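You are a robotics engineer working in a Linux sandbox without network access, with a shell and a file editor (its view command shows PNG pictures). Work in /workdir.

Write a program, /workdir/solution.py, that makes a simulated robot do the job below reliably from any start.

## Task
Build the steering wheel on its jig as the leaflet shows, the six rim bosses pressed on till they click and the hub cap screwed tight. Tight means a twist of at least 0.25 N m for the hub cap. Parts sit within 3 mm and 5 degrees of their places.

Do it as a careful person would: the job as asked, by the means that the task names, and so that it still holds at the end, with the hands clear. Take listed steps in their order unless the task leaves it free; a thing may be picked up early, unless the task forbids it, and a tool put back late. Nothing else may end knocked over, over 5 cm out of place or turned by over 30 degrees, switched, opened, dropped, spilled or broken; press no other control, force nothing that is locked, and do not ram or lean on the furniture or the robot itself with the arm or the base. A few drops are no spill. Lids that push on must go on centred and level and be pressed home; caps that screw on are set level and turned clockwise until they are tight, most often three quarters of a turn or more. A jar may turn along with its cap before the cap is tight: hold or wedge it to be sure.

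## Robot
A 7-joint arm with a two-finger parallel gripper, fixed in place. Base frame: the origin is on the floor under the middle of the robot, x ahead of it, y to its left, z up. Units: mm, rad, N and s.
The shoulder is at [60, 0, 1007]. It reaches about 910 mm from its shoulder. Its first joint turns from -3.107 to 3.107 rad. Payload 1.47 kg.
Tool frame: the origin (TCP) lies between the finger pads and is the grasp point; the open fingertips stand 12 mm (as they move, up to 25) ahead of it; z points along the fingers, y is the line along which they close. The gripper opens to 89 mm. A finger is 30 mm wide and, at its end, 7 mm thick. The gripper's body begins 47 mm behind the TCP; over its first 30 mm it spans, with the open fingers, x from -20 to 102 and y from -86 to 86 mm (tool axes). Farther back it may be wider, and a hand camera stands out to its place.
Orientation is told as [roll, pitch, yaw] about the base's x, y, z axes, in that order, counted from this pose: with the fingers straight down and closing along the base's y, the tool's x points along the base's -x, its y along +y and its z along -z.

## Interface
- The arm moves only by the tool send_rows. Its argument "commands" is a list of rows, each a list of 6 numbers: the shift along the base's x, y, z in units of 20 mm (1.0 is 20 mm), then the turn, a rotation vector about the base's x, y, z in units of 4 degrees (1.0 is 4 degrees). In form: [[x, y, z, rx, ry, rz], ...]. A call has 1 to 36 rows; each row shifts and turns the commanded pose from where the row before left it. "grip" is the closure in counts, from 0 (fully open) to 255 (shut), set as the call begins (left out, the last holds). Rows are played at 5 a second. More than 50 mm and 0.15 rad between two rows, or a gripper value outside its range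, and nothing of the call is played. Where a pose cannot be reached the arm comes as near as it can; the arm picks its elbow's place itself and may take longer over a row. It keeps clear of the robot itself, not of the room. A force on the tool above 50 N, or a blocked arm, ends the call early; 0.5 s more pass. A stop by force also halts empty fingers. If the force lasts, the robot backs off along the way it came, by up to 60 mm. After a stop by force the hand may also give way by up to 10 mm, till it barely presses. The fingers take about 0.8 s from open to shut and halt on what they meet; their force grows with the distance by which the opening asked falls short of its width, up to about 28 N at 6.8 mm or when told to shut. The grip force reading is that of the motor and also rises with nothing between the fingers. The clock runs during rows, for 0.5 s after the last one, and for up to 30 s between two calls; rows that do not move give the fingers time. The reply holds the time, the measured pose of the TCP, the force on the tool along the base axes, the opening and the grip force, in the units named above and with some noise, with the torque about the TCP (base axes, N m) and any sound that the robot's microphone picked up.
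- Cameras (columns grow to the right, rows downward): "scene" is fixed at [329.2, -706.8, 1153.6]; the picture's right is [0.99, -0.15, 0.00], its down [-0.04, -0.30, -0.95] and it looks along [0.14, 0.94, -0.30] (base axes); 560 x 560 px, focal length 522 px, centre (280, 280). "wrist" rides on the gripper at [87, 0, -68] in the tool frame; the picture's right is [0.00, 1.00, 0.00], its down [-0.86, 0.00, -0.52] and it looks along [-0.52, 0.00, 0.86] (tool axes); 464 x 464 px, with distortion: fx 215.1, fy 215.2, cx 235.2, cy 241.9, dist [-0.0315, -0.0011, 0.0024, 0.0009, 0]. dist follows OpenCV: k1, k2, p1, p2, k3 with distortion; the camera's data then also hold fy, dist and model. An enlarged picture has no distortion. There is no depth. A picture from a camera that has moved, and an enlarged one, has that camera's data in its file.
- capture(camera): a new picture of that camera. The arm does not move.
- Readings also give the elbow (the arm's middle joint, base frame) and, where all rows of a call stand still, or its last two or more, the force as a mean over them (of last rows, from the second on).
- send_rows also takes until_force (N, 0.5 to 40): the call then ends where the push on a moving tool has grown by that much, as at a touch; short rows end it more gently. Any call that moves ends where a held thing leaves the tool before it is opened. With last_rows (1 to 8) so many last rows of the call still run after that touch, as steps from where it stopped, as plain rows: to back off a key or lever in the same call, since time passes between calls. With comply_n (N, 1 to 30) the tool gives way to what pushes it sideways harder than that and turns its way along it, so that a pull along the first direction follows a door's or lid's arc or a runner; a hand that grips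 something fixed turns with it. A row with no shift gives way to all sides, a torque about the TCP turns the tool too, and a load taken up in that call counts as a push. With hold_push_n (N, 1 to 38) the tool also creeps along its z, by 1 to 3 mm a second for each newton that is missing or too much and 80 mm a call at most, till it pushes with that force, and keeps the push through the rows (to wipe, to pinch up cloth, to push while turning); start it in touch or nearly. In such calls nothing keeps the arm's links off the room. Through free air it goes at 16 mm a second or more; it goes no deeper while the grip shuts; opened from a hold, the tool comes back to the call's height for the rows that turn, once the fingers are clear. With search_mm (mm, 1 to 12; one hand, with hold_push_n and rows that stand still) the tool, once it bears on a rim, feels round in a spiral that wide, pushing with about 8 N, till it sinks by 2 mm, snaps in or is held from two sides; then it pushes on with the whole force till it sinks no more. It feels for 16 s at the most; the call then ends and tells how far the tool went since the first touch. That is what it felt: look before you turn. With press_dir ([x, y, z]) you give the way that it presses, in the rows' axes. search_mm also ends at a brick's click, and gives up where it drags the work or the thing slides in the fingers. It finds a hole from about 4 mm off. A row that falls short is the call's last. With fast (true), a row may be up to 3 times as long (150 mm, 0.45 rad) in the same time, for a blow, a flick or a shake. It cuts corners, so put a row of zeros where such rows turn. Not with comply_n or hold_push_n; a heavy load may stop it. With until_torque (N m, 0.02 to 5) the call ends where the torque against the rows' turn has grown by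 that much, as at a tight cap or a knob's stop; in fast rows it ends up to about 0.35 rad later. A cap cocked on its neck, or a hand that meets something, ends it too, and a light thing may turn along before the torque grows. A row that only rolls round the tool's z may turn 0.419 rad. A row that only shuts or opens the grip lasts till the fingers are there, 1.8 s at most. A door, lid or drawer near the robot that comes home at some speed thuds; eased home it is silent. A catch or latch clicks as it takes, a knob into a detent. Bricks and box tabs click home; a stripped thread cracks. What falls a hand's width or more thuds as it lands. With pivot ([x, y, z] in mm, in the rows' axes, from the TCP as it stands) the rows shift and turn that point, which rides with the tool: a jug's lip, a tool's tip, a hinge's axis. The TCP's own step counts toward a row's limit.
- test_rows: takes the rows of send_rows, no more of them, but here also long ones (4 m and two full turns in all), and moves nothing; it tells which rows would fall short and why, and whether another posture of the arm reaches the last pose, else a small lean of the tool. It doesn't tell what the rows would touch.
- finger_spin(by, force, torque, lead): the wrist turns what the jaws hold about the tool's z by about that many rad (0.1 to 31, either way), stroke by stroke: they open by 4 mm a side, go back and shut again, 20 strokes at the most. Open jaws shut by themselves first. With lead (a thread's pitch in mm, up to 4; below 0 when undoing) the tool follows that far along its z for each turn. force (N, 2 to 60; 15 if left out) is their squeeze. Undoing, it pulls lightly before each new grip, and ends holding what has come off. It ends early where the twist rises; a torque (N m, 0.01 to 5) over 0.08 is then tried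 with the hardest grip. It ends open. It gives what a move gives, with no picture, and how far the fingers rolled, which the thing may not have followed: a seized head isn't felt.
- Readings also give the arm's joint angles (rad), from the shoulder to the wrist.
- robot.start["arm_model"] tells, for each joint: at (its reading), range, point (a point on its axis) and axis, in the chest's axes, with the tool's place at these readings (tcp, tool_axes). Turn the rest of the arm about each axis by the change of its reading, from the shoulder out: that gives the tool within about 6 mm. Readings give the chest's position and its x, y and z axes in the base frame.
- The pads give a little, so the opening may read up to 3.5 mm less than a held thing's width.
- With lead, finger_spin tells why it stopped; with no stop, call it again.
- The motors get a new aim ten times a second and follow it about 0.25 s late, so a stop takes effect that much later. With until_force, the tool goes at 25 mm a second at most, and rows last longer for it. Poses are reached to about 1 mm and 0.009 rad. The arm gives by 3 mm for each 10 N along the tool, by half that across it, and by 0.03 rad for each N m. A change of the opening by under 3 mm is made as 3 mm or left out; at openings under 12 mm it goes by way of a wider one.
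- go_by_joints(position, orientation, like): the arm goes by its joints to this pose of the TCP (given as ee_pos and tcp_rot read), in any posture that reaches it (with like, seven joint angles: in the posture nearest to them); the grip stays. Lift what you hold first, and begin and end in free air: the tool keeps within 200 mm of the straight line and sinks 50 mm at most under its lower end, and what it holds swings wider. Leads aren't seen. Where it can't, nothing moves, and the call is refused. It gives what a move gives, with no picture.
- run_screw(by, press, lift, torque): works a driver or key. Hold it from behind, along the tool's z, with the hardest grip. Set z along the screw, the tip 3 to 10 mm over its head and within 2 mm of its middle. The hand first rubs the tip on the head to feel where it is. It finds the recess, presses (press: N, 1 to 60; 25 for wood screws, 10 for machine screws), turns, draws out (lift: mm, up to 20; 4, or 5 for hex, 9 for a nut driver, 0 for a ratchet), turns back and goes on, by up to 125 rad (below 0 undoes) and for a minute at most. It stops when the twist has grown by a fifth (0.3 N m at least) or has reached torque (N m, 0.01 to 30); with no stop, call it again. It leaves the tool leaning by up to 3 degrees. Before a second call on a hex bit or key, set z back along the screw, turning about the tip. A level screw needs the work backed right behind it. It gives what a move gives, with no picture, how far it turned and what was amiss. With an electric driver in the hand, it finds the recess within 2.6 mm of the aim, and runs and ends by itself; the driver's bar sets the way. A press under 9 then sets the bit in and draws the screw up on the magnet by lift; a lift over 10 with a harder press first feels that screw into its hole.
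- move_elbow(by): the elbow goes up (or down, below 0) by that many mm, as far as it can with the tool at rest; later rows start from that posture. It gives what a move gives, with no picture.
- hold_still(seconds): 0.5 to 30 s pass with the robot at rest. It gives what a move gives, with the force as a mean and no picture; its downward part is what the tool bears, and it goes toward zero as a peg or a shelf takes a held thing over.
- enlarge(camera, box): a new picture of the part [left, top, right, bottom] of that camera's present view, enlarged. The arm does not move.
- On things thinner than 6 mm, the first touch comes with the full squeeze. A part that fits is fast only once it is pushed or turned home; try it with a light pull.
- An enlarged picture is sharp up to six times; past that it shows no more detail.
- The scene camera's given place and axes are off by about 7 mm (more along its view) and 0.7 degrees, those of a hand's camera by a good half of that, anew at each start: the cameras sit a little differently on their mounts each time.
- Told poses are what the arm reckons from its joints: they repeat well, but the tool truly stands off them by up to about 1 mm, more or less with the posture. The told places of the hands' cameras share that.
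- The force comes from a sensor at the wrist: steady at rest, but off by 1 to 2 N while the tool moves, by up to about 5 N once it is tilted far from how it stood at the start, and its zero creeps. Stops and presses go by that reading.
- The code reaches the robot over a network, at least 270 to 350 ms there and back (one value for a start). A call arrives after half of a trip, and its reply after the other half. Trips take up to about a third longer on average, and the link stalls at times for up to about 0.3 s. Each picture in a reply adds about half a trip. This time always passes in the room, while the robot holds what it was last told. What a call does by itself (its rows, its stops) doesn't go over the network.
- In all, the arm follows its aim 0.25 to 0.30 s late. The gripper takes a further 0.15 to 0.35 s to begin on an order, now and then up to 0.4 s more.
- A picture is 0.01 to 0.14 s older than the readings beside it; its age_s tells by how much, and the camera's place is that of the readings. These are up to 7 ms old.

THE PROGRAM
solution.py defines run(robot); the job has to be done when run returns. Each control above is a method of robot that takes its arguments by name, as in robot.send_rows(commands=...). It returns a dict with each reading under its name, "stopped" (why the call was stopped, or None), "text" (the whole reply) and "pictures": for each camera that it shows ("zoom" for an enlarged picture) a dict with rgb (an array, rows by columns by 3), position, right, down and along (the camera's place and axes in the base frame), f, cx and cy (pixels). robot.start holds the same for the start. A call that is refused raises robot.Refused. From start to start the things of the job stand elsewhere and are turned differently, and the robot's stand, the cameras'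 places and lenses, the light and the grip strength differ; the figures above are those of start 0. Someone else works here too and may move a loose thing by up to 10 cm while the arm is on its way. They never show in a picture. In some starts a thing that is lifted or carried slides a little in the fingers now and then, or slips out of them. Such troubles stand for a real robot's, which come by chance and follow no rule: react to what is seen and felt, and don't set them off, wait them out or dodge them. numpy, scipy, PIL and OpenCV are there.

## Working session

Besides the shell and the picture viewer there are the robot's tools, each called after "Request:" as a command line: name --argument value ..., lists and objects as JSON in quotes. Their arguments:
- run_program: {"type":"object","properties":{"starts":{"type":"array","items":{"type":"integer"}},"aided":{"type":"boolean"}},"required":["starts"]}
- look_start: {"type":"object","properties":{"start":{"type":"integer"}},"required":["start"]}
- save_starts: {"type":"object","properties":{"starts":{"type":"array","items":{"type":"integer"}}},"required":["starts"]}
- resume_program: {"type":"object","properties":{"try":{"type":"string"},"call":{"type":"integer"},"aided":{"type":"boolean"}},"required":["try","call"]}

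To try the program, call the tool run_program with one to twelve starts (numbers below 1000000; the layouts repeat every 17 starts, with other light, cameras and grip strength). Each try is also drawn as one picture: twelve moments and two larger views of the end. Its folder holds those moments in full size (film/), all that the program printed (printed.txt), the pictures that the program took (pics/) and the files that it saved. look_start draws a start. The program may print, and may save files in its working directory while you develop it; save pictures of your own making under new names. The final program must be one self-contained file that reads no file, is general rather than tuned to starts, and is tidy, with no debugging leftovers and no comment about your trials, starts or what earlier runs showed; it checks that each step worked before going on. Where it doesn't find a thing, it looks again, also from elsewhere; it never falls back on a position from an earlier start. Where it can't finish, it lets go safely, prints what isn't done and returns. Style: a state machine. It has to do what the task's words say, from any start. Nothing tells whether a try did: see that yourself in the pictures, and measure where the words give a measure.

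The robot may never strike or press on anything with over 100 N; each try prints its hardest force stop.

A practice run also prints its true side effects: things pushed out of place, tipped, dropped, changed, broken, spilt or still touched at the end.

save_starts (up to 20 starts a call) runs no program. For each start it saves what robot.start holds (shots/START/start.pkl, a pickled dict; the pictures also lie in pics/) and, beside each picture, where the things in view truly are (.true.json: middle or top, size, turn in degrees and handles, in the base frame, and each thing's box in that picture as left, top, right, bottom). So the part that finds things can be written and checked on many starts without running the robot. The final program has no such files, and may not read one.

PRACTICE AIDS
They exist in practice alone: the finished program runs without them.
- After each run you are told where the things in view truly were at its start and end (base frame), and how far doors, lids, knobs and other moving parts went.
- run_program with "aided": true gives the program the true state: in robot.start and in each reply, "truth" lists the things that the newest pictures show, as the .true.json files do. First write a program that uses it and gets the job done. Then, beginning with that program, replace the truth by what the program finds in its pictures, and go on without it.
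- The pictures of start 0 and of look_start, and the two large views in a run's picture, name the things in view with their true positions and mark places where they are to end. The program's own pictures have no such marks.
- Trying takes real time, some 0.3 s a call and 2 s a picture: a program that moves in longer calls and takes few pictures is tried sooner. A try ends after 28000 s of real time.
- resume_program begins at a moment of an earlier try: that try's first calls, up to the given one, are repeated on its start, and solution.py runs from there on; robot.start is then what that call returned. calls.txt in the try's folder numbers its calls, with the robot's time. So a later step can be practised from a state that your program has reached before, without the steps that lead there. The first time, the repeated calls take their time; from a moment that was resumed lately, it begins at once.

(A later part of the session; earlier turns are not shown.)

```bash
cd /workdir/dev; cat p3_view.py p4_kinds.py
```

```text
# ---------------------------------------------------------------- pictures and fitting

class View:
    """A picture with its camera; 'told' is the camera's pose as the robot reckons it."""

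    def __init__(self, picture):
        axes = Rotation.from_matrix(np.array([picture[k] for k in ("right", "down", "along")], float).T)
        self.told = pose(picture["position"], axes.as_rotvec())
        self.focal = float(picture["f"])
        self.centre = np.array([picture["cx"], picture["cy"]], float) - 0.5
        self.rgb = np.asarray(picture["rgb"])[..., :3]
        self.smooth = cv2.GaussianBlur(self.rgb.astype(np.float32), (0, 0), 0.9)
        self.camera, self.tool, self.hand = self.told, None, None

    def pixels(self, seen):
        """The pixels of points given in the camera's frame."""
        return seen[..., :2] / np.maximum(seen[..., 2:], 1.0) * self.focal + self.centre

    def project(self, points):
        return self.pixels(apply(inverse(self.camera), points))

    def inside(self, pixels, margin=0):
        return ((pixels >= margin) & (pixels <= np.array(self.rgb.shape[1::-1]) - 1 - margin)).all(-1)

    def on_level(self, pixels, height):
        """Where the rays through these pixels meet a level plane."""
        pixels = np.atleast_2d(pixels)
        rays = np.c_[(pixels - self.centre) / self.focal, np.ones(len(pixels))] @ self.camera[:3, :3].T
        return self.camera[:3, 3] + rays * ((height - self.camera[2, 3]) / np.minimum(rays[:, 2:], -1e-3))

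    def colours(self, pixels):
        flat = pixels.reshape(len(pixels), -1, 2).astype(np.float32)
        found = cv2.remap(self.smooth, flat[..., 0], flat[..., 1], cv2.INTER_LINEAR, borderMode=cv2.BORDER_REPLICATE)
        return found.reshape(*pixels.shape[:-1], 3)

    @cached_property
    def classes(self):
        """How much each pixel looks like each material, from 0 to 1. The grey bench sets the white."""
        level = np.log(self.smooth + 6)
        tint = level[..., ::2] - level[..., 1:2]
        light = np.percentile(level[..., 1], 80)
        bright = tint[(level[..., 1] >= light - 0.15) & (abs(tint).max(2) < 0.2)]
        white = np.zeros(2)
        for width in (0.3, 0.08, 0.08, 0.08):
            near = bright[np.linalg.norm(bright - white, axis=1) < width]
            white = np.median(near, axis=0) if len(near) else white
        red, blue = np.moveaxis(tint - white, 2, 0)
        margins = {"wood": ((red + 0.75 * blue) / 0.08, (red - 0.08) / 0.1),
                   "brass": ((-0.5 * blue - red - 0.02) / 0.05, (-blue - 0.15) / 0.1),
                   "bronze": ((-0.62 * blue - red) / 0.05, (-blue - 0.45) / 0.15),
                   "green": ((-red - 0.2 * blue - 0.02) / 0.06, (0.06 - blue) / 0.06, (blue + 0.3) / 0.1),
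                   "tan": ((red - 0.05) / 0.05, (-blue - red) / 0.04),
                   "grey": ((0.16 - np.hypot(red, blue)) / 0.06, (level[..., 1] - light + 0.75) / 0.15)}
        return {name: np.clip(np.min(each, axis=0), 0, 1) for name, each in margins.items()}

    def values(self, chart, points):
        """What a chart over the picture's pixels holds for these points; 0 outside of it."""
        pixels = self.project(points)
        seen = self.inside(pixels)
        columns, rows = np.moveaxis((pixels * seen[..., None] + 0.5).astype(int), -1, 0)
        return chart[rows, columns] * seen

    def shows(self, material, points):
        return self.values(self.classes[material], points)

    def covered(self, things):
        """The pixels on or next to these things, each given as (shape, pose, ...)."""
        mask = np.zeros(self.rgb.shape[:2], np.uint8)
        for shape, frame, *_ in things:
            into = inverse(self.camera) @ frame
            for seen in (apply(into, corners) for corners in shape.corners):
                if seen[:, 2].min() < 20:
                    seen = np.linspace(seen[:, None], seen[None], 12).reshape(-1, 3)
                    seen = seen[seen[:, 2] > 20]
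                if len(seen):
                    cv2.fillConvexPoly(mask, cv2.convexHull(np.round(self.pixels(seen)).astype(np.int32)), 1)
        return cv2.dilate(mask, np.ones((5, 5))) > 0

    def contrast(self, pixels, normals, reach):
        """Edge strength at steps along each normal: (steps, strength, plain slope). Hue counts over shade."""
        steps = np.arange(-np.ceil(reach) - 1.5, np.ceil(reach) + 1.6, 0.5)
        line = pixels[:, None] + normals[:, None] * steps[:, None]
        side = normals[:, None, ::-1] * (1.5, -1.5)
        colour = (self.colours(line - side) + self.colours(line) + self.colours(line + side)) / 3
        change, level = colour[:, 4:] - colour[:, :-4], colour[:, 2:-2].mean(2, keepdims=True) + 14
        hue = unit(colour[:, 2:-2] + 4)
        shade = (change * hue).sum(2, keepdims=True)
        slope = np.sqrt(((change - shade * hue) ** 2).sum(2) + 0.15 * shade[..., 0] ** 2)
        return steps[2:-2], slope / level[..., 0], np.linalg.norm(change, axis=2)


EDGE_STRENGTH = 0.035


@dataclass
class Sight:
    """One shape in one view. 'relation' gives its pose in the camera's frame for the fit's unknowns."""
    view: View
    shape: Shape
    relation: object
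    covers: list = field(default_factory=list)
    weight: float = 1.0

    def trace(self, unknowns):
        """Chooses the edge points that can be seen; covers are (shape, pose in the base frame, margin)."""
        relation = self.relation(unknowns)
        eye = inverse(relation)[:3, 3]
        points, tangents, keep = self.shape.outline(eye)
        seen = apply(relation, points)
        keep &= (seen[:, 2] > 20) & self.view.inside(self.view.pixels(seen), 4)
        keep &= abs((unit(points - eye) * tangents).sum(1)) < 0.93
        keep[keep] = ~self.shape.hides(points[keep], eye, -0.25)
        for shape, frame, margin in self.covers:
            into = inverse(frame) @ self.view.camera
            keep[keep] = ~shape.hides(apply(into, seen[keep]), into[:3, 3], margin)
        self.kept, self.points, self.tangents = keep, points[keep], tangents[keep]

    def place(self, unknowns):
        """Pixels, normals and pixels per mm of the traced points."""
        relation = self.relation(unknowns)
        seen = apply(relation, self.points)
        pixels = self.view.pixels(seen)
        along = unit(self.view.pixels(apply(relation, self.points + 0.1 * self.tangents)) - pixels)
        return pixels, along[:, ::-1] * (1, -1), self.view.focal / np.maximum(seen[:, 2], 1.0)

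    def match(self, unknowns, reach):
        """Finds the picture's edge within so many mm of each traced point."""
        pixels, self.normals, self.scale = self.place(unknowns)
        self.found, self.trust = pixels, np.zeros(len(pixels))
        if not len(pixels):
            return
        span = np.clip(reach * self.scale, 2.0, 45.0)[:, None]
        steps, strength, slope = self.view.contrast(pixels, self.normals, span.max())
        peak = np.zeros(slope.shape, bool)
        peak[:, 1:-1] = (slope[:, 1:-1] >= slope[:, :-2]) & (slope[:, 1:-1] > slope[:, 2:])
        peak &= (abs(steps) <= span) & (strength > EDGE_STRENGTH)
        merit = peak * np.sqrt(np.minimum(strength, 0.4)) * np.exp(-0.7 * (steps / span) ** 2)
        rows, best = np.arange(len(pixels)), np.clip(merit.argmax(1), 1, len(steps) - 2)
        before, at, after = (slope[rows, best + k] for k in (-1, 0, 1))
        offset = steps[best] + 0.25 * np.clip((before - after) / np.minimum(before - 2 * at + after, -1e-6), -1, 1)
        self.found = pixels + self.normals * offset[:, None]
        self.trust = (merit[rows, best] > 0) * np.minimum(strength[rows, best] / 0.12, 1.0)

    def misses(self, unknowns):
        """How far, in mm, each traced point lies off the edge that was found for it."""
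        pixels = self.view.pixels(apply(self.relation(unknowns), self.points))
        return ((pixels - self.found) * self.normals).sum(1) / self.scale

    def support(self, unknowns):
        """The share of the traced points that lie on an edge of the picture."""
        near = abs(self.misses(unknowns)) < np.maximum(0.6, 1.0 / self.scale)
        return float((near & (self.trust > 0)).sum() / max(len(near), 20))


def fit(sights, spread, reaches, start=None):
    """Robust least squares over the sights' edges. 'spread' tells how far each unknown may lie from zero."""
    spread = np.array(spread, float)
    unknowns = np.zeros(len(spread)) if start is None else np.array(start, float)
    for reach in reaches:
        for sight in sights:
            sight.trace(unknowns)
            sight.match(unknowns, reach)
        trust = np.concatenate([sight.trust * sight.weight for sight in sights])
        limit = np.concatenate([np.maximum(0.3 * reach, 0.5 / sight.scale) for sight in sights])

        def misses(values):
            return np.concatenate([sight.misses(values) for sight in sights])

        base = misses(unknowns)
        slopes = np.array([misses(unknowns + 1e-3 * row) - base for row in np.diag(spread)]).T * 1e3
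        step = np.zeros(len(spread))
        for _ in range(6):
            weights = trust / (1 + ((base + slopes @ step) / limit) ** 2) ** 2
            normal = slopes.T @ (slopes * weights[:, None]) + np.eye(len(spread))
            step = -np.linalg.solve(normal, slopes.T @ (weights * base) + unknowns / spread)
        unknowns = unknowns + step * spread
    return unknowns


def refine(views, shape, frame, about, spread, reaches, covers):
    """Fits a shape's pose by shifts and turns in the frame 'about'; gives the pose and its support."""
    local = inverse(about) @ frame
    sights = [Sight(view, shape, lambda x, camera=inverse(view.camera) @ about: camera @ pose(x[:3], x[3:]) @ local,
                    [view.hand, *covers]) for view in views]
    x = fit(sights, spread, reaches)
    return about @ pose(x[:3], x[3:]) @ local, np.average([sight.support(x) for sight in sights],
                                                          weights=[len(sight.points) + 20 for sight in sights])


@dataclass
class Pattern:
    """Where a thing shows which material: probes are (material, weight, points), and the first point is the anchor."""
    probes: list
    turns: np.ndarray
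    cell: float = 4.0

    def spot(self, view, level, least=0.55):
        """The poses on a level plane at which the view shows this pattern, with their scores, the best first."""
        material, anchor = self.probes[0][0], np.array(self.probes[0][2][0], float)
        rows, columns = np.nonzero(view.classes[material] > 0.4)
        seeds = view.on_level(np.c_[columns, rows], level + anchor[2])
        seeds = seeds[np.linalg.norm((seeds - SHOULDER)[:, :2], axis=1) < 1000]
        seeds = seeds[np.unique(np.round(seeds / self.cell), axis=0, return_index=True)[1]]
        scores = np.zeros((len(self.turns), len(seeds)))
        for score, turn in zip(scores, self.turns):
            alive = np.arange(len(seeds))
            for index, (material, weight, points) in enumerate(self.probes):
                spots = seeds[alive, None] + apply(yawed(turn), points - anchor)
                score[alive] += weight * view.shows(material, spots).mean(1)
                alive = alive[score[alive] + sum(max(w, 0) for _, w, _ in self.probes[index + 1:]) >= least]
        found = []
        while scores.size and scores.max() >= least and len(found) < 80:
            best = scores.max()
            turn, seed = np.unravel_index(scores.argmax(), scores.shape)
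            change = wrap(self.turns - self.turns[turn])
            alike, near = abs(change) < 0.5, np.linalg.norm(seeds - seeds[seed], axis=1) < 6 * self.cell
            peak = np.maximum(scores[np.ix_(alike, near)] - best + 0.08, 0)
            place = np.average(seeds[near], 0, peak.sum(0))
            angle = self.turns[turn] + np.average(change[alike], 0, peak.sum(1))
            found.append((best, pose(place, Z * angle) @ pose(-anchor)))
            scores[np.ix_(abs(change) < 0.8, near)] = 0
        return found


def oval(left, up, width, height):
    return [on_leaflet(left + width * x, up + height * y) for x, y, _ in ring(1, 0, 12, 0.26)]


ALL_ROUND = np.radians(np.arange(0, 360, 5))
JIG_PATTERN = Pattern([
    ("green", 0.5, ring(108, 17, 6) + ring(109, 17, 6, 0.09) + ring(109, 17, 6, -0.09)),
    ("tan", 0.5, ring(75, 12, 6, 0.3) + ring(125, 12, 6, SIXTH / 2)),
    ("tan", -0.5, ring(185, 6, 12))], ALL_ROUND, cell=6.0)
LEAFLET_PATTERN = Pattern([
    ("brass", 0.4, [on_leaflet(left + step, up) for left, up in ((27, 70), (156, 62), (-123, 60)) for step in (0, 9, -9)]),
    ("wood", 0.6, oval(24, 68, 51, 37) + oval(-124, 60, 39, 39)),
    ("wood", -0.6, oval(24, 68, 80, 62) + oval(-124, 60, 68, 66))], np.radians(np.arange(0, 360, 2)), cell=3.0)


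# ---------------------------------------------------------------- the parts

@dataclass
class Site:
    """Where a part is gripped: the pads touch it up to 'rise' over this point, and the fingertips go 'depth' past that."""
    point: tuple
    angles: tuple
    width: float
    rise: float
    depth: float
    floor: float = 1.3
    cost: float = 0.0


@dataclass(eq=False)
class Kind:
    """A kind of part. It is fitted by its first site and 'entry' deep; 'doubts' are moves that change its looks little."""
    name: str
    material: str
    shape: Shape
    pattern: Pattern
    sites: list
    seats: list
    entry: float
    proud: float = 0.0
    round: bool = False
    doubts: tuple = ()

    @cached_property
    def middle(self):
        return (self.shape.hull.min(0) + self.shape.hull.max(0)) / 2

    @cached_property
    def size(self):
        return float(np.linalg.norm(self.shape.hull - self.middle, axis=1).max())


ACROSS, ALONG = (PI / 2, -PI / 2), (0.0, PI)
SPOKE = Kind(
    "spoke", "wood", spoke_shape(),
    Pattern([("wood", 0.65, [(x, 0, 12) for x in (98, 24, 42, 60, 68, 78, 90, 117, 130, 150, 160, 167)]),
             ("wood", 0.35, [(x, y, 8) for x in (99, 115) for y in (19, -19)]),
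             ("wood", -1.0, [(x, y, 10) for x in (30, 55, 76, 138, 160) for y in (24, -24)]
              + [(4, 0, 10), (186, 0, 10), (107, 40, 4), (107, -40, 4)])], ALL_ROUND),
    [Site((68.5, 0, 10.1), ACROSS, 16.4, 0.0, 7.1), Site((33, 0, 10), ACROSS, 18.0, 6.0, 13.0, cost=0.3),
     Site((155, 0, 10.1), ACROSS, 18.2, 0.0, 7.1, cost=3.0)],
    [pose(Z * 18, Z * k * SIXTH) for k in range(6)], entry=13.0,
    doubts=tuple(pose(X * shift) for shift in (4, -4)))
SEGMENT = Kind(
    "rim segment", "wood", segment_shape(),
    Pattern([("wood", 1.0, [(108, 0, 12)] + [(*polar(r, a), 12) for r in (100, 116) for a in (-0.4, -0.2, 0, 0.2, 0.4)]),
             ("wood", -1.0, [(*polar(r, a), 10) for r in (78, 138) for a in (-0.35, 0, 0.35)]
              + [(*polar(108, a), 12) for a in (-0.62, 0.62)])], ALL_ROUND),
    [Site((*polar(107.4, a), 10), (a, a + PI), 29.2, 6.0, 12.0, cost=4 * abs(a)) for a in (0.0, 0.18, -0.18, 0.34, -0.34)],
    [pose(Z * 18, Z * (k + 0.5) * SIXTH) for k in range(6)], entry=11.0,
    doubts=tuple(yawed(turn) for turn in (0.04, -0.04, 0.08, -0.08)))
BOSS = Kind(
    "rim boss", "brass", boss_shape(),
    Pattern([("brass", 1.0, [(0, 0, 7)] + ring(7, 7, 6)), ("brass", -1.0, ring(25, 5, 8))], np.zeros(1), cell=2.5),
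    [Site((0, 0, 4), tuple(np.arange(24) * PI / 12), 27.0, 3.0, 5.5)],
    [pose((*polar(108, k * SIXTH), 38)) for k in range(6)], entry=6.0, proud=2.0, round=True,
    doubts=(turned_about(Z * 6, X * PI),))
CAP = Kind(
    "hub cap", "brass", cap_shape(),
    Pattern([("brass", 0.2, [(0, 0, 18)] + ring(8, 18, 4)), ("tan", 0.8, ring(24, 3, 6) + ring(38, 2, 10)),
             ("tan", -0.8, ring(60, 2, 12))], np.zeros(1)),
    [Site((0, 0, 9.5), tuple((np.arange(6) + 0.5) * SIXTH), 31.2, 2.5, 6.5, floor=3.5)],
    [pose(Z * 38)], entry=13.0, proud=7.0, round=True, doubts=tuple(yawed(turn) for turn in (0.25, 0.5, -0.25)))
KINDS = (SPOKE, SEGMENT, BOSS, CAP)


@dataclass(eq=False)
class Part:
    kind: Kind
    pose: np.ndarray

    @property
    def middle(self):
        return apply(self.pose, self.kind.middle)

    @property
    def hull(self):
        return apply(self.pose, self.kind.shape.hull)

    def apart(self, frame, weights=(1, 1, 1)):
        """How far the part lies from that pose, at its worst point; a round part's spin doesn't count."""
        spin = heading(inverse(frame) @ self.pose) if self.kind.round else 0.0
        return np.linalg.norm((self.hull - apply(frame @ yawed(spin), self.kind.shape.hull)) * weights, axis=1).max()


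LYING = (10, 10, 1e-3, 1e-5, 1e-5, 0.2)         # how freely a pose is fitted: shifts, then turns
ANYHOW = (5, 5, 5, 0.3, 0.3, 0.3)
IN_HAND = (4, 1.5, 4, 0.08, 0.15, 0.05)
IN_PLACE = (1.5, 1.5, 1e-3, 1e-5, 1e-5, 0.005)
COARSE, FINE = (8, 5, 3, 2, 1.2, 0.8), (3, 2, 1.2, 0.8)
POOR_FIT, FAIR_FIT, GOOD_FIT, SURE_FIT = 0.45, 0.6, 0.78, 0.9


def locate(views, kind, guesses, about, spread, covers=()):
    """The part's pose that fits the views best, and its support. The first guess wins where others are no better."""
    def improved(best, frame, reaches):
        other = refine(views, kind.shape, frame, about, spread, reaches, covers)
        return other if other[1] > best[1] + 0.02 else best

    best = refine(views, kind.shape, guesses[0], about, spread, FINE[1:], covers)
    for count, guess in enumerate(guesses):
        if best[1] < (GOOD_FIT if count else SURE_FIT):
            best = improved(best, guess, COARSE[1:] if count else COARSE)
    if 0.25 < best[1] < FAIR_FIT:
        best = improved(best, best[0], COARSE)
    for doubt in kind.doubts:
        if 0.35 < best[1] < SURE_FIT:
            best = improved(best, best[0] @ doubt, FINE)
    return best


def rough_poses(views, charts, kind, place, level):
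    """Poses of a part that lies anyhow near this place, one for each way to rest and to point, the likeliest first.

    The charts tell, pixel by pixel, what speaks for the part. Random poses are bred toward those
    that have much of it at points in the part and little at points just round it.
    """
    random, flock, kept = np.random.default_rng(0), 600, 30
    points = random.uniform(kind.shape.hull.min(0) - 7, kind.shape.hull.max(0) + 7, (4000, 3))
    apart = kind.shape.clearances(points)
    points = np.vstack([points[apart < 0][:60], points[(apart > 2) & (apart < 7)][:60]]) - kind.middle
    weights = np.repeat([1, -0.7], 60) / 60
    found = []
    for roll, yaw in product((0, PI, PI / 2, -PI / 2), np.arange(4) * PI / 2):
        rest = Rotation.from_rotvec(X * roll)
        scatter = np.array([10 + kind.size / 4, 10 + kind.size / 4, 12, 0.25, 0.25, 0.6])
        poses = np.tile([*place, 0, 0, yaw], (flock, 1))
        for scale in (1, *0.4 * 0.8 ** np.arange(13)):
            poses += random.normal(size=poses.shape) * scatter * scale
            turns = Rotation.from_euler("xyz", poses[:, 3:]) * rest
            spots = points @ turns.inv().as_matrix() + poses[:, None, :3]
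            scores = np.mean([view.values(chart, spots) @ weights for view, chart in zip(views, charts)], 0)
            scores -= 0.05 * np.maximum(level - spots[:, :60, 2].min(1), 0) + 0.1 * (poses[:, 3:5] ** 2).sum(1)
            order = np.argsort(-scores)
            poses = np.repeat(poses[order[:kept]], flock // kept, 0)
        found.append((scores.max(), pose(poses[0, :3], turns[order[0]].as_rotvec()) @ pose(-kind.middle)))
    frames = [frame for _, frame in sorted(found, key=lambda pair: -pair[0])]
    if kind.round:
        frames += [pose(apply(frames[0], kind.middle), (*polar(tilt, way), 0)) @ pose(-kind.middle)
                   for tilt, way in product(np.arange(5) * PI / 4, np.arange(8) * PI / 4)]
    return [frame for count, frame in enumerate(frames) if all(Part(kind, frame).apart(other) > 3 for other in frames[:count])]
```

```bash
cd /workdir/dev; cat p5_arm.py; cat build.sh resume.sh x_drop.py
```

```text
# ---------------------------------------------------------------- the arm

ZERO_ORIENTATION = np.diag([-1.0, 1.0, -1.0, 1.0])
POINTING_DOWN = np.diag([1.0, -1.0, -1.0, 1.0])
FULLY_OPEN = 89
STILL = [0.0] * 6


class Setback(Exception):
    """A step didn't work out as it should."""


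def reachable(tool, slack=0.0):
    """Whether the arm is long enough for this pose, with its wrist off its column and off the ends of its range."""
    x, y, z = -apply(inverse(tool), SHOULDER)
    return (np.hypot(z - 247, np.hypot(x, y) - 76) < 640 + slack and abs(np.arctan2(y, x)) < 2.8 + slack / 40
            and radius_of(apply(tool, -Z * 247)) > 200 - slack)


def from_station(azimuth, radius, height, twist=0.0, roll=0.0, pitch=0.0):
    """A tool pose in terms of the arm: with no twist the camera is on the outside; pitch points the fingers to its side."""
    place = SHOULDER * (1, 1, 0) + (*polar(radius, azimuth), height)
    return pose(place, Z * (azimuth + twist)) @ pose(turn=(roll, -pitch, 0)) @ POINTING_DOWN


def azimuth_of(point):
    return np.arctan2(point[1] - SHOULDER[1], point[0] - SHOULDER[0])


def radius_of(point):
    return length(point[:2] - SHOULDER[:2])


def station_of(tool):
    frame = tool @ POINTING_DOWN
    swing = unit(np.cross(frame[2, :3], Z)) * np.arccos(min(1.0, frame[2, 2]))
    azimuth = azimuth_of(tool[:3, 3])
    twist = wrap(heading(frame @ pose(turn=-swing)) - azimuth)
    return np.array([azimuth, radius_of(tool[:3, 3]), tool[2, 3], twist, swing[0], -swing[1]])


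def pointing_down(place, twist):
    return from_station(azimuth_of(place), radius_of(place), place[2], twist)


class Arm:
    """The robot's controls, with the commanded pose and the hand camera's calibration kept track of."""

    def __init__(self, robot):
        self.robot = robot
        self.read(robot.start)
        self.aim = self.tool
        self.lens = View(robot.start["pictures"]["wrist"])
        self.mount = inverse(self.tool) @ self.lens.told
        self.correction = np.eye(4)
        self.heard = ""

    def read(self, reply):
        turn = Rotation.from_euler("xyz", reply["tcp_rot"]).as_rotvec()
        self.tool = pose(reply["ee_pos"], turn) @ ZERO_ORIENTATION
        self.opening = float(reply["opening"])
        self.askew = abs(reply["joint angles"][0] - azimuth_of(apply(self.tool, -Z * 247))) > 1.2
        self.force = np.array(reply["wrist_force"], float)

    def call(self, name, **arguments):
        try:
            reply = getattr(self.robot, name)(**arguments)
        except self.robot.Refused as refusal:
            raise Setback(f"{name} was refused: {refusal}") from refusal
        if "ee_pos" in reply:
            self.read(reply)
        self.heard += str(reply.get("heard", ""))
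        return reply

    def rows_through(self, targets, pace):
        rows, here = [], self.aim
        for target in targets:
            shift, turn = target[:3, 3] - here[:3, 3], turn_between(here, target)
            count = int(max(length(shift) / pace, length(turn) / 0.14)) + 1
            rows += [[float(value) / count for value in (*shift / 20, *np.degrees(turn) / 4)]] * count
            here = target
        return rows

    def play(self, rows, end, opening=None, **options):
        """Plays rows that lead to the pose 'end' and gives the last reply."""
        if opening is not None:
            options["grip"] = int(np.clip(round((89.3 - opening) / 0.351), 0, 255))
        for first in range(0, len(rows), 36):
            reply = self.call("send_rows", commands=rows[first:first + 36], **options)
            if reply["stopped"]:
                break
        self.aim = self.tool if reply["stopped"] else end
        return reply

    def move(self, *targets, opening=None, pace=46.0, **options):
        """A move through free air; what it misses its end by is partly made up for in the next one."""
        reply = self.play(self.rows_through(targets, pace), targets[-1], opening, **options)
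        if reply["stopped"] or length((self.tool - self.aim)[:3, 3]) > 4:
            self.aim = self.tool
            raise Setback(f"a move fell short: {reply['stopped']}")
        self.aim = shifted(self.aim, 0.4 * (self.tool - self.aim)[:3, 3])

    def back_off(self, shift):
        """A short way out of trouble; the next move starts from wherever it ends."""
        end = shifted(self.aim, shift)
        self.play(self.rows_through([end], 12.0) + [STILL], end)
        self.aim = self.tool

    def feel(self, target, force, pace=4.0):
        """A move that ends at a touch; gives the reply."""
        start, way = self.aim, unit((target - self.aim)[:3, 3])
        reply = self.play(self.rows_through([target], pace), target, until_force=force)
        if reply["stopped"]:
            self.aim = shifted(start, way * (way @ (self.tool - start)[:3, 3]))
        return reply

    def push_down(self, limit, done):
        """From a touch on, pushes ever harder and gives way to the sides, till it is done or the force is at its limit."""
        zero = self.force
        for _ in range(16):
            force = self.force - zero
            if done() or force[2] > limit - 1.5 or length(force) > limit + 2:
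                break
            depth = min(3.5, (limit - force[2]) / 2.8)
            target = shifted(self.aim, (*force[:2] / 6, -depth))
            self.play(self.rows_through([target], 2.0) + [STILL], target)

    def grip(self, opening):
        self.play([STILL], self.aim, opening)

    def swing_to(self, tool):
        """Goes by the joints into the posture with the elbow up."""
        azimuth, _, _, twist, _, _ = station_of(tool)
        orientation = Rotation.from_matrix((tool @ ZERO_ORIENTATION)[:3, :3]).as_euler("xyz")
        self.call("go_by_joints", position=tool[:3, 3].tolist(), orientation=orientation.tolist(),
                  like=[float(azimuth), 0.0, 0.0, 1.9, 0.0, 1.2, float(-twist)])
        self.aim = self.tool

    def look(self, points=None):
        """A picture from the hand's camera, enlarged to show these points, or else all of its view."""
        size = min(self.lens.rgb.shape[:2])
        box = [0, 0, size, size]
        if points is not None:
            self.lens.camera = self.tool @ self.mount @ self.correction
            pixels = np.clip(self.lens.project(points), 0, size)
            side = int(np.clip(1.1 * np.ptp(pixels, axis=0).max() + 16, size / 6 + 1, size))
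            left, top = np.clip((pixels.min(0) + pixels.max(0) - side) / 2, 0, size - side).astype(int).tolist()
            box = [left, top, left + side, top + side]
        view = View(self.call("enlarge", camera="wrist", box=box)["pictures"]["zoom"])
        self.mount[:3, 3] += 0.25 * (inverse(self.tool) @ view.told - self.mount)[:3, 3]
        self.tool = view.told @ inverse(self.mount)
        view.camera, view.tool = view.told @ self.correction, self.tool
        view.hand = (hand_shape(round(self.opening)), self.tool, 1.5)
        return view
#!/bin/bash
# usage: build.sh [final | extra files]
cd /workdir/dev
cat p0_head.py p1_shape.py p2_models.py p3_view.py p4_kinds.py p5_arm.py p6_plan.py p7_machine.py > /tmp/sol.py
if [ "$1" != final ]; then cat p9_debug.py "$@" >> /tmp/sol.py; fi
python -c "import ast;ast.parse(open('/tmp/sol.py').read())" && cp /tmp/sol.py /workdir/solution.py && wc -l /workdir/solution.py
#!/bin/bash
# usage: resume.sh run_folder call [extra]
f=$(ls /workdir/runs/$1*/ck$(printf %04d $2)_*.pk | tail -1); echo $f
cat > /tmp/x_resume.py <<F


def run(robot):
    b, state = _resume(robot, "$f")
    b.run(state)
F
shift; shift; /workdir/dev/build.sh /tmp/x_resume.py "$@"


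_R = np.random.default_rng(int(_time.time() * 1000) % 100000)
_travel0 = Builder.travel
_N["drops"] = 0


def _travel(self, tool, opening=None):
    if _N["state"] != "carry" or _R.random() > (0.7 if self.kind is CAP else 0.3) or _N["drops"] >= 8:
        return _travel0(self, tool, opening)
    _N["drops"] += 1
    arm = self.arm
    points = np.vstack([hand_points(round(arm.opening)), apply(self.held, self.kind.shape.hull)])
    route = self.bench.route(arm.aim, tool, points)
    rows = arm.rows_through(route, 46.0)
    k = max(1, len(rows) - int(_R.integers(3, 9)))
    arm.call("send_rows", commands=rows[:k][:36])
    arm.call("send_rows", commands=rows[k:k + 4], grip=int((89.3 - self.grasp.width - 14) / 0.351))
    arm.aim = arm.tool
    print(f"DROP {self.kind.name} rjig {length((self.held_part.middle - self.bench.jig[:3, 3])[:2]):.0f}")
    arm.grip(0)
    raise Setback("dropped")


Builder.travel = _travel
```

```bash
cd /workdir/dev; cat p6_plan.py
```

```text
# ---------------------------------------------------------------- planning

HOVER = 70.0            # how far the hand stands back from a grasp to look
TRAVEL_HEIGHT = 60.0    # over the bench; the wheel and all loose parts are lower
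ON_ITS_SIDE = 1.7       # turned back at least so far, an overturned part doesn't fall on its back again
TILTS = np.radians([0, 5, 9, 13, 17, 21, 25, 30, 35, 40, 45])


def tilted(tilt, way):
    """The direction that is tilted so far from straight down, toward this heading."""
    return np.array([*polar(np.sin(tilt), way), -np.cos(tilt)])


LEANS = np.array([tilted(tilt, way) for tilt, way in product(np.radians(np.arange(0, 81, 4)), np.arange(24) * PI / 12)])


def release(kind, held, opening, side):
    """The pose over the origin in which a held part can be let go with this side as nearly up as the hand allows."""
    wanted = held[:3, :3] @ side
    ups = np.vstack([LEANS, wanted])
    lowest = (apply(held, kind.shape.hull) @ ups.T).min(0)
    gap = np.maximum(lowest + 1 - (hand_points(opening) @ ups.T).min(0), 0)
    fall = ups @ apply(held, kind.middle) - lowest + gap - kind.middle[2]
    cost = np.arccos(np.clip(ups @ wanted, -1, 1)) + 0.012 * gap + 10 * ((gap > 12) | (fall > 55) | (ups[:, 2] > -0.15))
    best = cost.argmin()
    swing = np.cross(ups[best], -Z)
    frame = POINTING_DOWN @ pose(turn=unit(swing) * np.arcsin(min(length(swing), 1))) @ held
    return shifted(frame, (*-apply(frame, kind.middle)[:2], gap[best] - apply(frame, kind.shape.hull)[:, 2].min()))


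@dataclass
class Grasp:
    part: Part
    site: Site
    angle: float
    tool: np.ndarray
    width: float
    opening: int
    cost: float

    @property
    def hover(self):
        return self.tool @ pose(-Z * HOVER)

    def squared(self, held):
        """How a part that lay so between the open fingers lies once the pads have turned it square."""
        line = held[:3, :3] @ (*polar(1.0, self.angle), 0)
        turn = np.cross(line, Y * np.sign(line[1]))
        return turned_about(apply(held, self.site.point), unit(turn) * np.arcsin(length(turn))) @ held


@dataclass(eq=False)
class Seat:
    """A place on the wheel, as a pose in the jig's frame."""
    kind: Kind
    index: int
    pose: np.ndarray
    cost: float = 0.0


class Bench:
    """What is known of the bench, and the plans that follow from it."""

    def __init__(self):
        self.jig = self.leaflet = None
        self.wheel = JIG
        self.filled = []
        self.loose = []
        self.ground = []

    @property
    def level(self):
        return self.jig[2, 3]

    @property
    def clear_height(self):
        """The height above which nothing is in the way."""
        return max([self.level + TRAVEL_HEIGHT] + [part.hull[:, 2].max() + 10 for part in self.loose])

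    def free_seats(self, kind):
        taken = [seat.index for seat in self.filled if seat.kind is kind]
        return [Seat(kind, index, frame) for index, frame in enumerate(kind.seats) if index not in taken]

    def due(self):
        """The kind of part that the leaflet asks for next."""
        return next(filter(self.free_seats, KINDS), None)

    def unaccounted(self, kind):
        return len(self.free_seats(kind)) > sum(part.kind is kind for part in self.loose)

    def on_seat(self, seat):
        return Part(seat.kind, self.jig @ seat.pose)

    def seat_under(self, part):
        """The free seat that the part lies on, home or not yet pressed or screwed down, if any."""
        return next((seat for seat in self.free_seats(part.kind) for proud in (0, 0.5, 1)
                     if part.apart(shifted(self.on_seat(seat).pose, Z * proud * part.kind.proud)) < 3), None)

    def set_filled(self, seats):
        self.filled, self.wheel = seats, Shape()
        self.wheel.add(JIG, np.eye(4))
        for seat in seats:
            self.wheel.add(seat.kind.shape, seat.pose)

    def surrounded(self, view, place, radius):
        """Whether the view shows the bench or the jig round this place."""
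        around = place + ring(radius, -10, 16)
        return radius_of(place) < 930 and np.maximum(view.shows("grey", around), view.shows("tan", around)).mean() > 0.4

    def could_lie(self, part, view):
        """Whether a part that seems to be there is neither a known thing nor a drawing on the leaflet."""
        middle = part.middle[None]
        if self.leaflet is not None:
            into = inverse(self.leaflet)
            if LEAFLET.hides(apply(into, middle), (into @ view.camera)[:3, 3], 0)[0]:
                return False
        return self.surrounded(view, part.middle, part.kind.size + 12) and self.unaccounted(part.kind) and self.room(middle) > 6

    def evidence(self, view, kind):
        """What each pixel says for (1) or against (-1) a further part of this kind; known things say little."""
        alike = [part for part in self.loose + [self.on_seat(seat) for seat in self.filled] if part.kind.material == kind.material]
        known = [(part.kind.shape, part.pose) for part in alike] + [(HUB, self.jig)]
        chart = 2 * np.maximum(view.classes[kind.material], view.classes["bronze"] * (kind.material == "brass")) - 1
        chart = np.where(view.covered(known), np.minimum(chart, 0.2), chart)
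        return np.where(view.covered([view.hand] + [(LEAFLET, self.leaflet)] * (self.leaflet is not None)), 0, chart)

    def suspects(self, view, kind):
        """The places where the view shows more of this kind's material than is known, the largest first."""
        patches = cv2.morphologyEx(np.uint8(self.evidence(view, kind) > 0.3), cv2.MORPH_OPEN, np.ones((4, 4)))
        _, _, sizes, centres = cv2.connectedComponentsWithStats(cv2.morphologyEx(patches, cv2.MORPH_CLOSE, np.ones((15, 15))))
        places = view.on_level(centres[1:], self.level + 20)
        areas = sizes[1:, cv2.CC_STAT_AREA] * (np.linalg.norm(places - view.camera[:3, 3], axis=1) / view.focal) ** 2
        return [place for area, place in sorted(zip(areas, places), key=lambda pair: -pair[0])
                if 150 < area < 9000 and (length(place - self.jig[:3, 3]) < 170 or self.surrounded(view, place, kind.size + 20))]

    def find_anyhow(self, views, kind, place):
        """The part that best explains the views of this place, in whatever pose, and the support for it."""
        charts = [cv2.GaussianBlur(np.float32(self.evidence(view, kind)), (0, 0), 2.5) for view in views]
        fits = [locate(views, kind, [frame], pose(apply(frame, kind.middle)), ANYHOW, self.covers())
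                for frame in rough_poses(views, charts, kind, place, self.level)]
        fits = [(Part(kind, frame), support * (self.room(apply(frame, kind.middle)[None]) > -2)) for frame, support in fits]
        return max(fits, key=lambda pair: pair[1] + 0.04 * pair[0].pose[2, 2])

    def forget_near(self, place):
        self.loose = [part for part in self.loose if length((part.middle - place)[:2]) > 150 + part.kind.size]

    def in_the_way(self, part):
        """Whether the part lies on the jig, or where the handle of a spoke is still to come."""
        skin = apply(inverse(self.jig) @ part.pose, part.kind.shape.skin)
        for seat in self.free_seats(SPOKE):
            x, y, z = apply(inverse(seat.pose), skin).T
            if ((x > 120) & (x < 176) & (abs(y) < 13) & (z > -4)).any():
                return True
        return np.linalg.norm(skin[:, :2], axis=1).min() < 135

    def covers(self, but=None):
        """All that may hide a thing in a picture."""
        things = [(self.wheel, self.jig, 0.0)] + [(p.kind.shape, p.pose, 0.0) for p in self.loose if p is not but]
        return things + ([] if self.leaflet is None else [(LEAFLET, self.leaflet, 0.0)])

    def room_above(self, points):
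        """The clearance, beyond a safe margin, from the leaflet and from the robot's own column."""
        room = np.linalg.norm((points - SHOULDER)[:, :2], axis=1).min() - 95
        if self.leaflet is not None:
            room = min(room, LEAFLET.clearances(apply(inverse(self.leaflet), points)).min() - 12)
        return room

    def room(self, points, but=None):
        """The clearance of these points from everything on the bench."""
        room, low = self.room_above(points) + 4, points[points[:, 2] < self.clear_height + 15]
        things = [(self.wheel, self.jig, self.jig[:3, 3], 175)]
        things += [(p.kind.shape, p.pose, p.middle, p.kind.size) for p in self.loose if p is not but]
        for shape, frame, middle, size in things:
            near = low[np.linalg.norm(low - middle, axis=1) < size + 30]
            room = shape.clearances(apply(inverse(frame), near), 22.0).min(initial=room)
        return room

    def hand_room(self, tool, opening, but=None):
        return self.room(apply(tool, hand_points(opening)), but)

    def grasps_at(self, part, site, angle, z):
        """Grasps with the fingers along z: wide or narrow on their way in, as deep as the bench allows or shallower."""
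        contact, tip, floor = apply(part.pose, site.point) + Z * site.rise, fingertip(site.width), self.level + site.floor
        on_edge = part.kind.round and lean(part.pose) > 1.0
        y = unit(np.cross(z, part.pose[:3, :3] @ (Z * np.sign(np.cos(angle)) if on_edge else (*polar(1.0, angle + PI / 2), 0))))
        tool = np.eye(4)
        tool[:3, :3] = np.c_[np.cross(y, z), y, z]
        slant, depth = tool[2, 0], site.depth
        from_corner = (contact[2] - floor) / (abs(slant) - z[2]) if abs(slant) > 0.19 else 15.0
        tool[:3, 3] = contact - tool[:3, :3] @ (np.sign(slant) * min(from_corner - 15, 0), 0, tip - depth)
        if not reachable(tool, 3):
            return
        skin = apply(inverse(tool) @ part.pose, part.kind.shape.skin)
        between = skin[(abs(skin[:, 0]) < 17) & (skin[:, 2] < tip) & (skin[:, 2] > tip - 45), 1]
        if not len(between) or np.ptp(between) > site.width + 11:
            return
        tool = tool @ pose(Y * (between.min() + between.max()) / 2)
        cost = site.cost + 10 * lean(tool) + 5 * abs(y[2]) + 0.3 * abs(station_of(tool)[3])
        width = min(site.width, np.ptp(between))
        for spare in (16, 8):
            opening = int(np.ptp(between) + spare)
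            lowest = min(apply(tool, hand_points(gap))[:, 2].min() for gap in (opening, round(width)))
            least = max(floor - lowest, 0) / -z[2]
            for back in (least, least + 4, least + 9.5):
                if depth - back >= 2.5:
                    penalty = 8 / (depth - back) - 8 / depth + (16 - spare) / 12
                    yield Grasp(part, site, angle, tool @ pose(-Z * back), width, opening, cost + penalty)

    def feasible(self, grasp):
        """Whether the grasp is within reach and the hand meets nothing else on its way in."""
        steps = [(grasp.tool @ pose(-Z * back), grasp.opening) for back in (0, 12, 25, 45)] + [(grasp.hover, FULLY_OPEN)]
        return (reachable(grasp.tool) and reachable(grasp.hover, 2)
                and all(self.hand_room(*step, grasp.part) > 2.5 for step in steps))

    def grasps(self, part, site, tilts):
        """The feasible grasps: square to a part that leans, then from the least tilt on."""
        outward = azimuth_of(apply(part.pose, site.point))
        square = outward + wrap(heading(part.pose) + site.angles[0] - outward, PI / 2)
        ways = [outward, square] if abs(square - outward) > 0.05 else [outward]
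        fans = [[tilted(tilt, way) for way in ways[:1 + bool(tilt)]] for tilt in tilts]
        if 0.05 < lean(part.pose) < 0.7:
            fans.insert(0, [-part.pose[:3, 2] * np.sign(part.pose[2, 2])])
        for fan in fans:
            found = [grasp for z in fan for angle in site.angles for grasp in self.grasps_at(part, site, angle, z)]
            yield from filter(self.feasible, sorted(found, key=lambda grasp: grasp.cost))

    def seat_for(self, kind, held, width):
        """The best free seat for a part that lies so in the hand."""
        seats = []
        for seat, spin in product(self.free_seats(kind), np.arange(24 if kind.round else 1) * PI / 12):
            tool = self.jig @ seat.pose @ yawed(spin) @ inverse(held)
            if reachable(tool) and lean(tool) < 0.3 and tool[2, 2] < 0:
                seats.append(Seat(kind, seat.index, seat.pose @ yawed(spin), abs(station_of(tool)[3])))
        for seat in sorted(seats, key=lambda s: s.cost):
            tool = self.jig @ seat.pose @ inverse(held)
            if (min(self.hand_room(tool, round(width + spare)) for spare in (0, 14)) > 0
                    and self.hand_room(tool @ pose(-Z * HOVER), FULLY_OPEN) > 3):
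                return seat
        return None

    def fitting_grasp(self, part):
        """The best grasp by which the part can go straight to a seat."""
        best = None
        for grasp in islice(self.grasps(part, part.kind.sites[0], TILTS[:3]), 2 if part.kind.round else 6):
            seat = self.seat_for(part.kind, inverse(grasp.tool) @ part.pose, grasp.width)
            if seat:
                grasp.cost += seat.cost
                best = grasp if best is None or grasp.cost < best.cost else best
        return best

    def turning_grasp(self, part):
        """The grasp that best allows to turn an overturned part back; the hand is tilted beforehand the other way."""
        outward, found = azimuth_of(part.middle), []
        for site, quarter, tilt in product(part.kind.sites, range(4), TILTS[::2] + 0.13):
            on_rim = part.kind.round and lean(part.pose) < 1.0
            way = (outward if on_rim else heading(part.pose, 2 * part.kind.round) + site.angles[0]) + quarter * PI / 2
            if tilt < 0.5 or abs(np.sin(way - outward)) > 0.75:
                for angle in site.angles:
                    for grasp in islice(self.grasps_at(part, site, angle, tilted(tilt, way)), 1):
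                        left = off_upright(release(part.kind, inverse(grasp.tool) @ part.pose, grasp.opening, Z))
                        found += [(grasp.cost + 30 * left, grasp)] * int(left < ON_ITS_SIDE)
        return next(filter(self.feasible, (grasp for _, grasp in sorted(found, key=lambda pair: pair[0]))), None)

    def fetching_grasp(self, part):
        """A grasp that is only good enough to bring the part to a better place."""
        turning = off_upright(part.pose) > 0.8 and self.turning_grasp(part)
        found = (next(self.grasps(part, site, TILTS), None) for site in part.kind.sites)
        return turning or min(filter(None, found), key=lambda grasp: grasp.cost, default=None)

    def hooks(self, part, way):
        """Poses within reach that have the closed fingertips just behind the part, for a push along 'way'."""
        for height, point in product((3, 11), sorted((apply(part.pose, site.point) for site in part.kind.sites), key=radius_of)):
            for tilt in np.arange(0, 1.0, 0.08):
                tool = from_station(azimuth_of(point), radius_of(point), self.level + height, pitch=tilt)
                behind = (shifted(tool @ pose((15, 0, -fingertip(0))), -way * back) for back in range(0, 70, 2))
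                tool = next((tool for tool in behind if self.hand_room(tool, 0) > 2.5), None)
                if tool is not None and reachable(tool) and reachable(shifted(tool, Z * 40)):
                    yield tool

    def stroke_for(self, part):
        """Where a push starts, and its shift, that brings the part to a place where it can be gripped."""
        start, skin = part.pose, apply(part.pose, part.kind.shape.skin[::4])
        for turn, distance in product((0, 0.5, -0.5, 1, -1, 1.6, -1.6, 2.3, -2.3, PI), (80, 40)):
            shift = -np.array([*polar(distance, azimuth_of(part.middle) + turn), 0])
            rooms = [self.room(skin + shift * share, part) for share in np.linspace(0, 1, 5)]
            part.pose = shifted(start, shift)
            better = min(rooms) >= min(rooms[0] - 1, 3) and self.fetching_grasp(part)
            part.pose = start
            for tool in self.hooks(part, unit(shift)) if better else ():
                steps = [shifted(tool, shift * share) for share in (0.25, 0.5, 0.75, 1)]
                if all(reachable(step) and self.hand_room(step, 0, part) > 2.5 for step in steps):
                    return tool, shift
        return None

    def parking_place(self, part, held, opening):
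        """A free place on the bench to let a held part go: its pose then, and the pose in which it should come to rest."""
        kind, ground = part.kind, ConvexHull(np.vstack(self.ground)[:, :2]).equations
        freed = release(kind, held, opening, Z)
        upright = off_upright(freed) < ON_ITS_SIDE
        freed = freed if upright else release(kind, held, opening, -Z)
        rest = turned_about(kind.middle, X * PI * (not upright))
        rest = pose(apply(freed, kind.middle) * (1, 1, 0), Z * heading(freed)) @ pose(-kind.middle * (1, 1, 0)) @ rest
        azimuth = azimuth_of(self.jig[:3, 3])
        spots = [from_station(azimuth + along / radius, radius, self.level)[:3, 3]
                 for radius in range(330, 650, 30) for along in range(-750, 751, 30)]
        for spot in sorted(spots, key=lambda spot: length(spot - part.middle) + 0.5 * radius_of(spot)):
            for turn in sorted(np.arange(-6, 6) * PI / 6, key=abs):
                frame = pose(spot, Z * (heading(part.pose) - heading(freed) + turn))
                parked, tool = Part(kind, frame @ rest), frame @ freed @ inverse(held)
                sideways = abs(np.sin(heading(tool, 2) - azimuth_of(spot))) > 0.85
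                if ((parked.hull[:, :2] @ ground[:, :2].T + ground[:, 2]).max() < 0
                        and reachable(tool, -8) and (lean(tool) < 0.85 or sideways)
                        and np.linalg.norm((parked.hull - self.jig[:3, 3])[:, :2], axis=1).min() > 200
                        and self.room(apply(parked.pose, kind.shape.skin[::4])) > 16
                        and self.hand_room(tool, opening) > 6 and self.hand_room(tool @ pose(-Z * HOVER), opening) > 6
                        and (kind is not self.due() or (self.fitting_grasp if upright else self.turning_grasp)(parked))):
                    return frame @ freed, parked.pose
        raise Setback(f"there is no room to set the {kind.name} down")

    def route(self, start, end, points):
        """Tool poses from start to end: up, round the robot's column and clear of the leaflet, and down."""
        first, last = station_of(start), station_of(end)
        last[0] = first[0] + wrap(last[0] - first[0])
        for station, tool in ((first, start), (last, end)):
            station[2] += max(self.clear_height - apply(tool, points)[:, 2].min(), 0)
        best = (-np.inf, [])
        for limit in (2000, 620, 540, 460, 380):
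            inward = [np.minimum(station, (np.inf, limit, np.inf, np.inf, np.inf, np.inf)) for station in (first, last)]
            stations, poses = [first, *inward, last], [from_station(*first)]
            for a, b in zip(stations[:-1], stations[1:]):
                change = b - a
                distance = length((change[0] * max(a[1], b[1]), change[1], change[2]))
                count = int(np.ceil(max(distance / 45, length((change[0] + change[3], *change[4:])) / 0.135)))
                poses += [from_station(*(a + change * (k + 1) / count)) for k in range(count)]
            poses = [shifted(tool, Z * max(self.clear_height - apply(tool, points)[:, 2].min(), 0)) for tool in poses]
            room = min(min(self.room_above(apply(tool, points)), 0) - 100 * (not reachable(tool, 6)) for tool in poses)
            best = max(best, (room, poses), key=lambda option: option[0])
            if room >= 0:
                break
        if best[0] < -8:
            raise Setback("there is no free way for the hand")
        return best[1] + [end]
```

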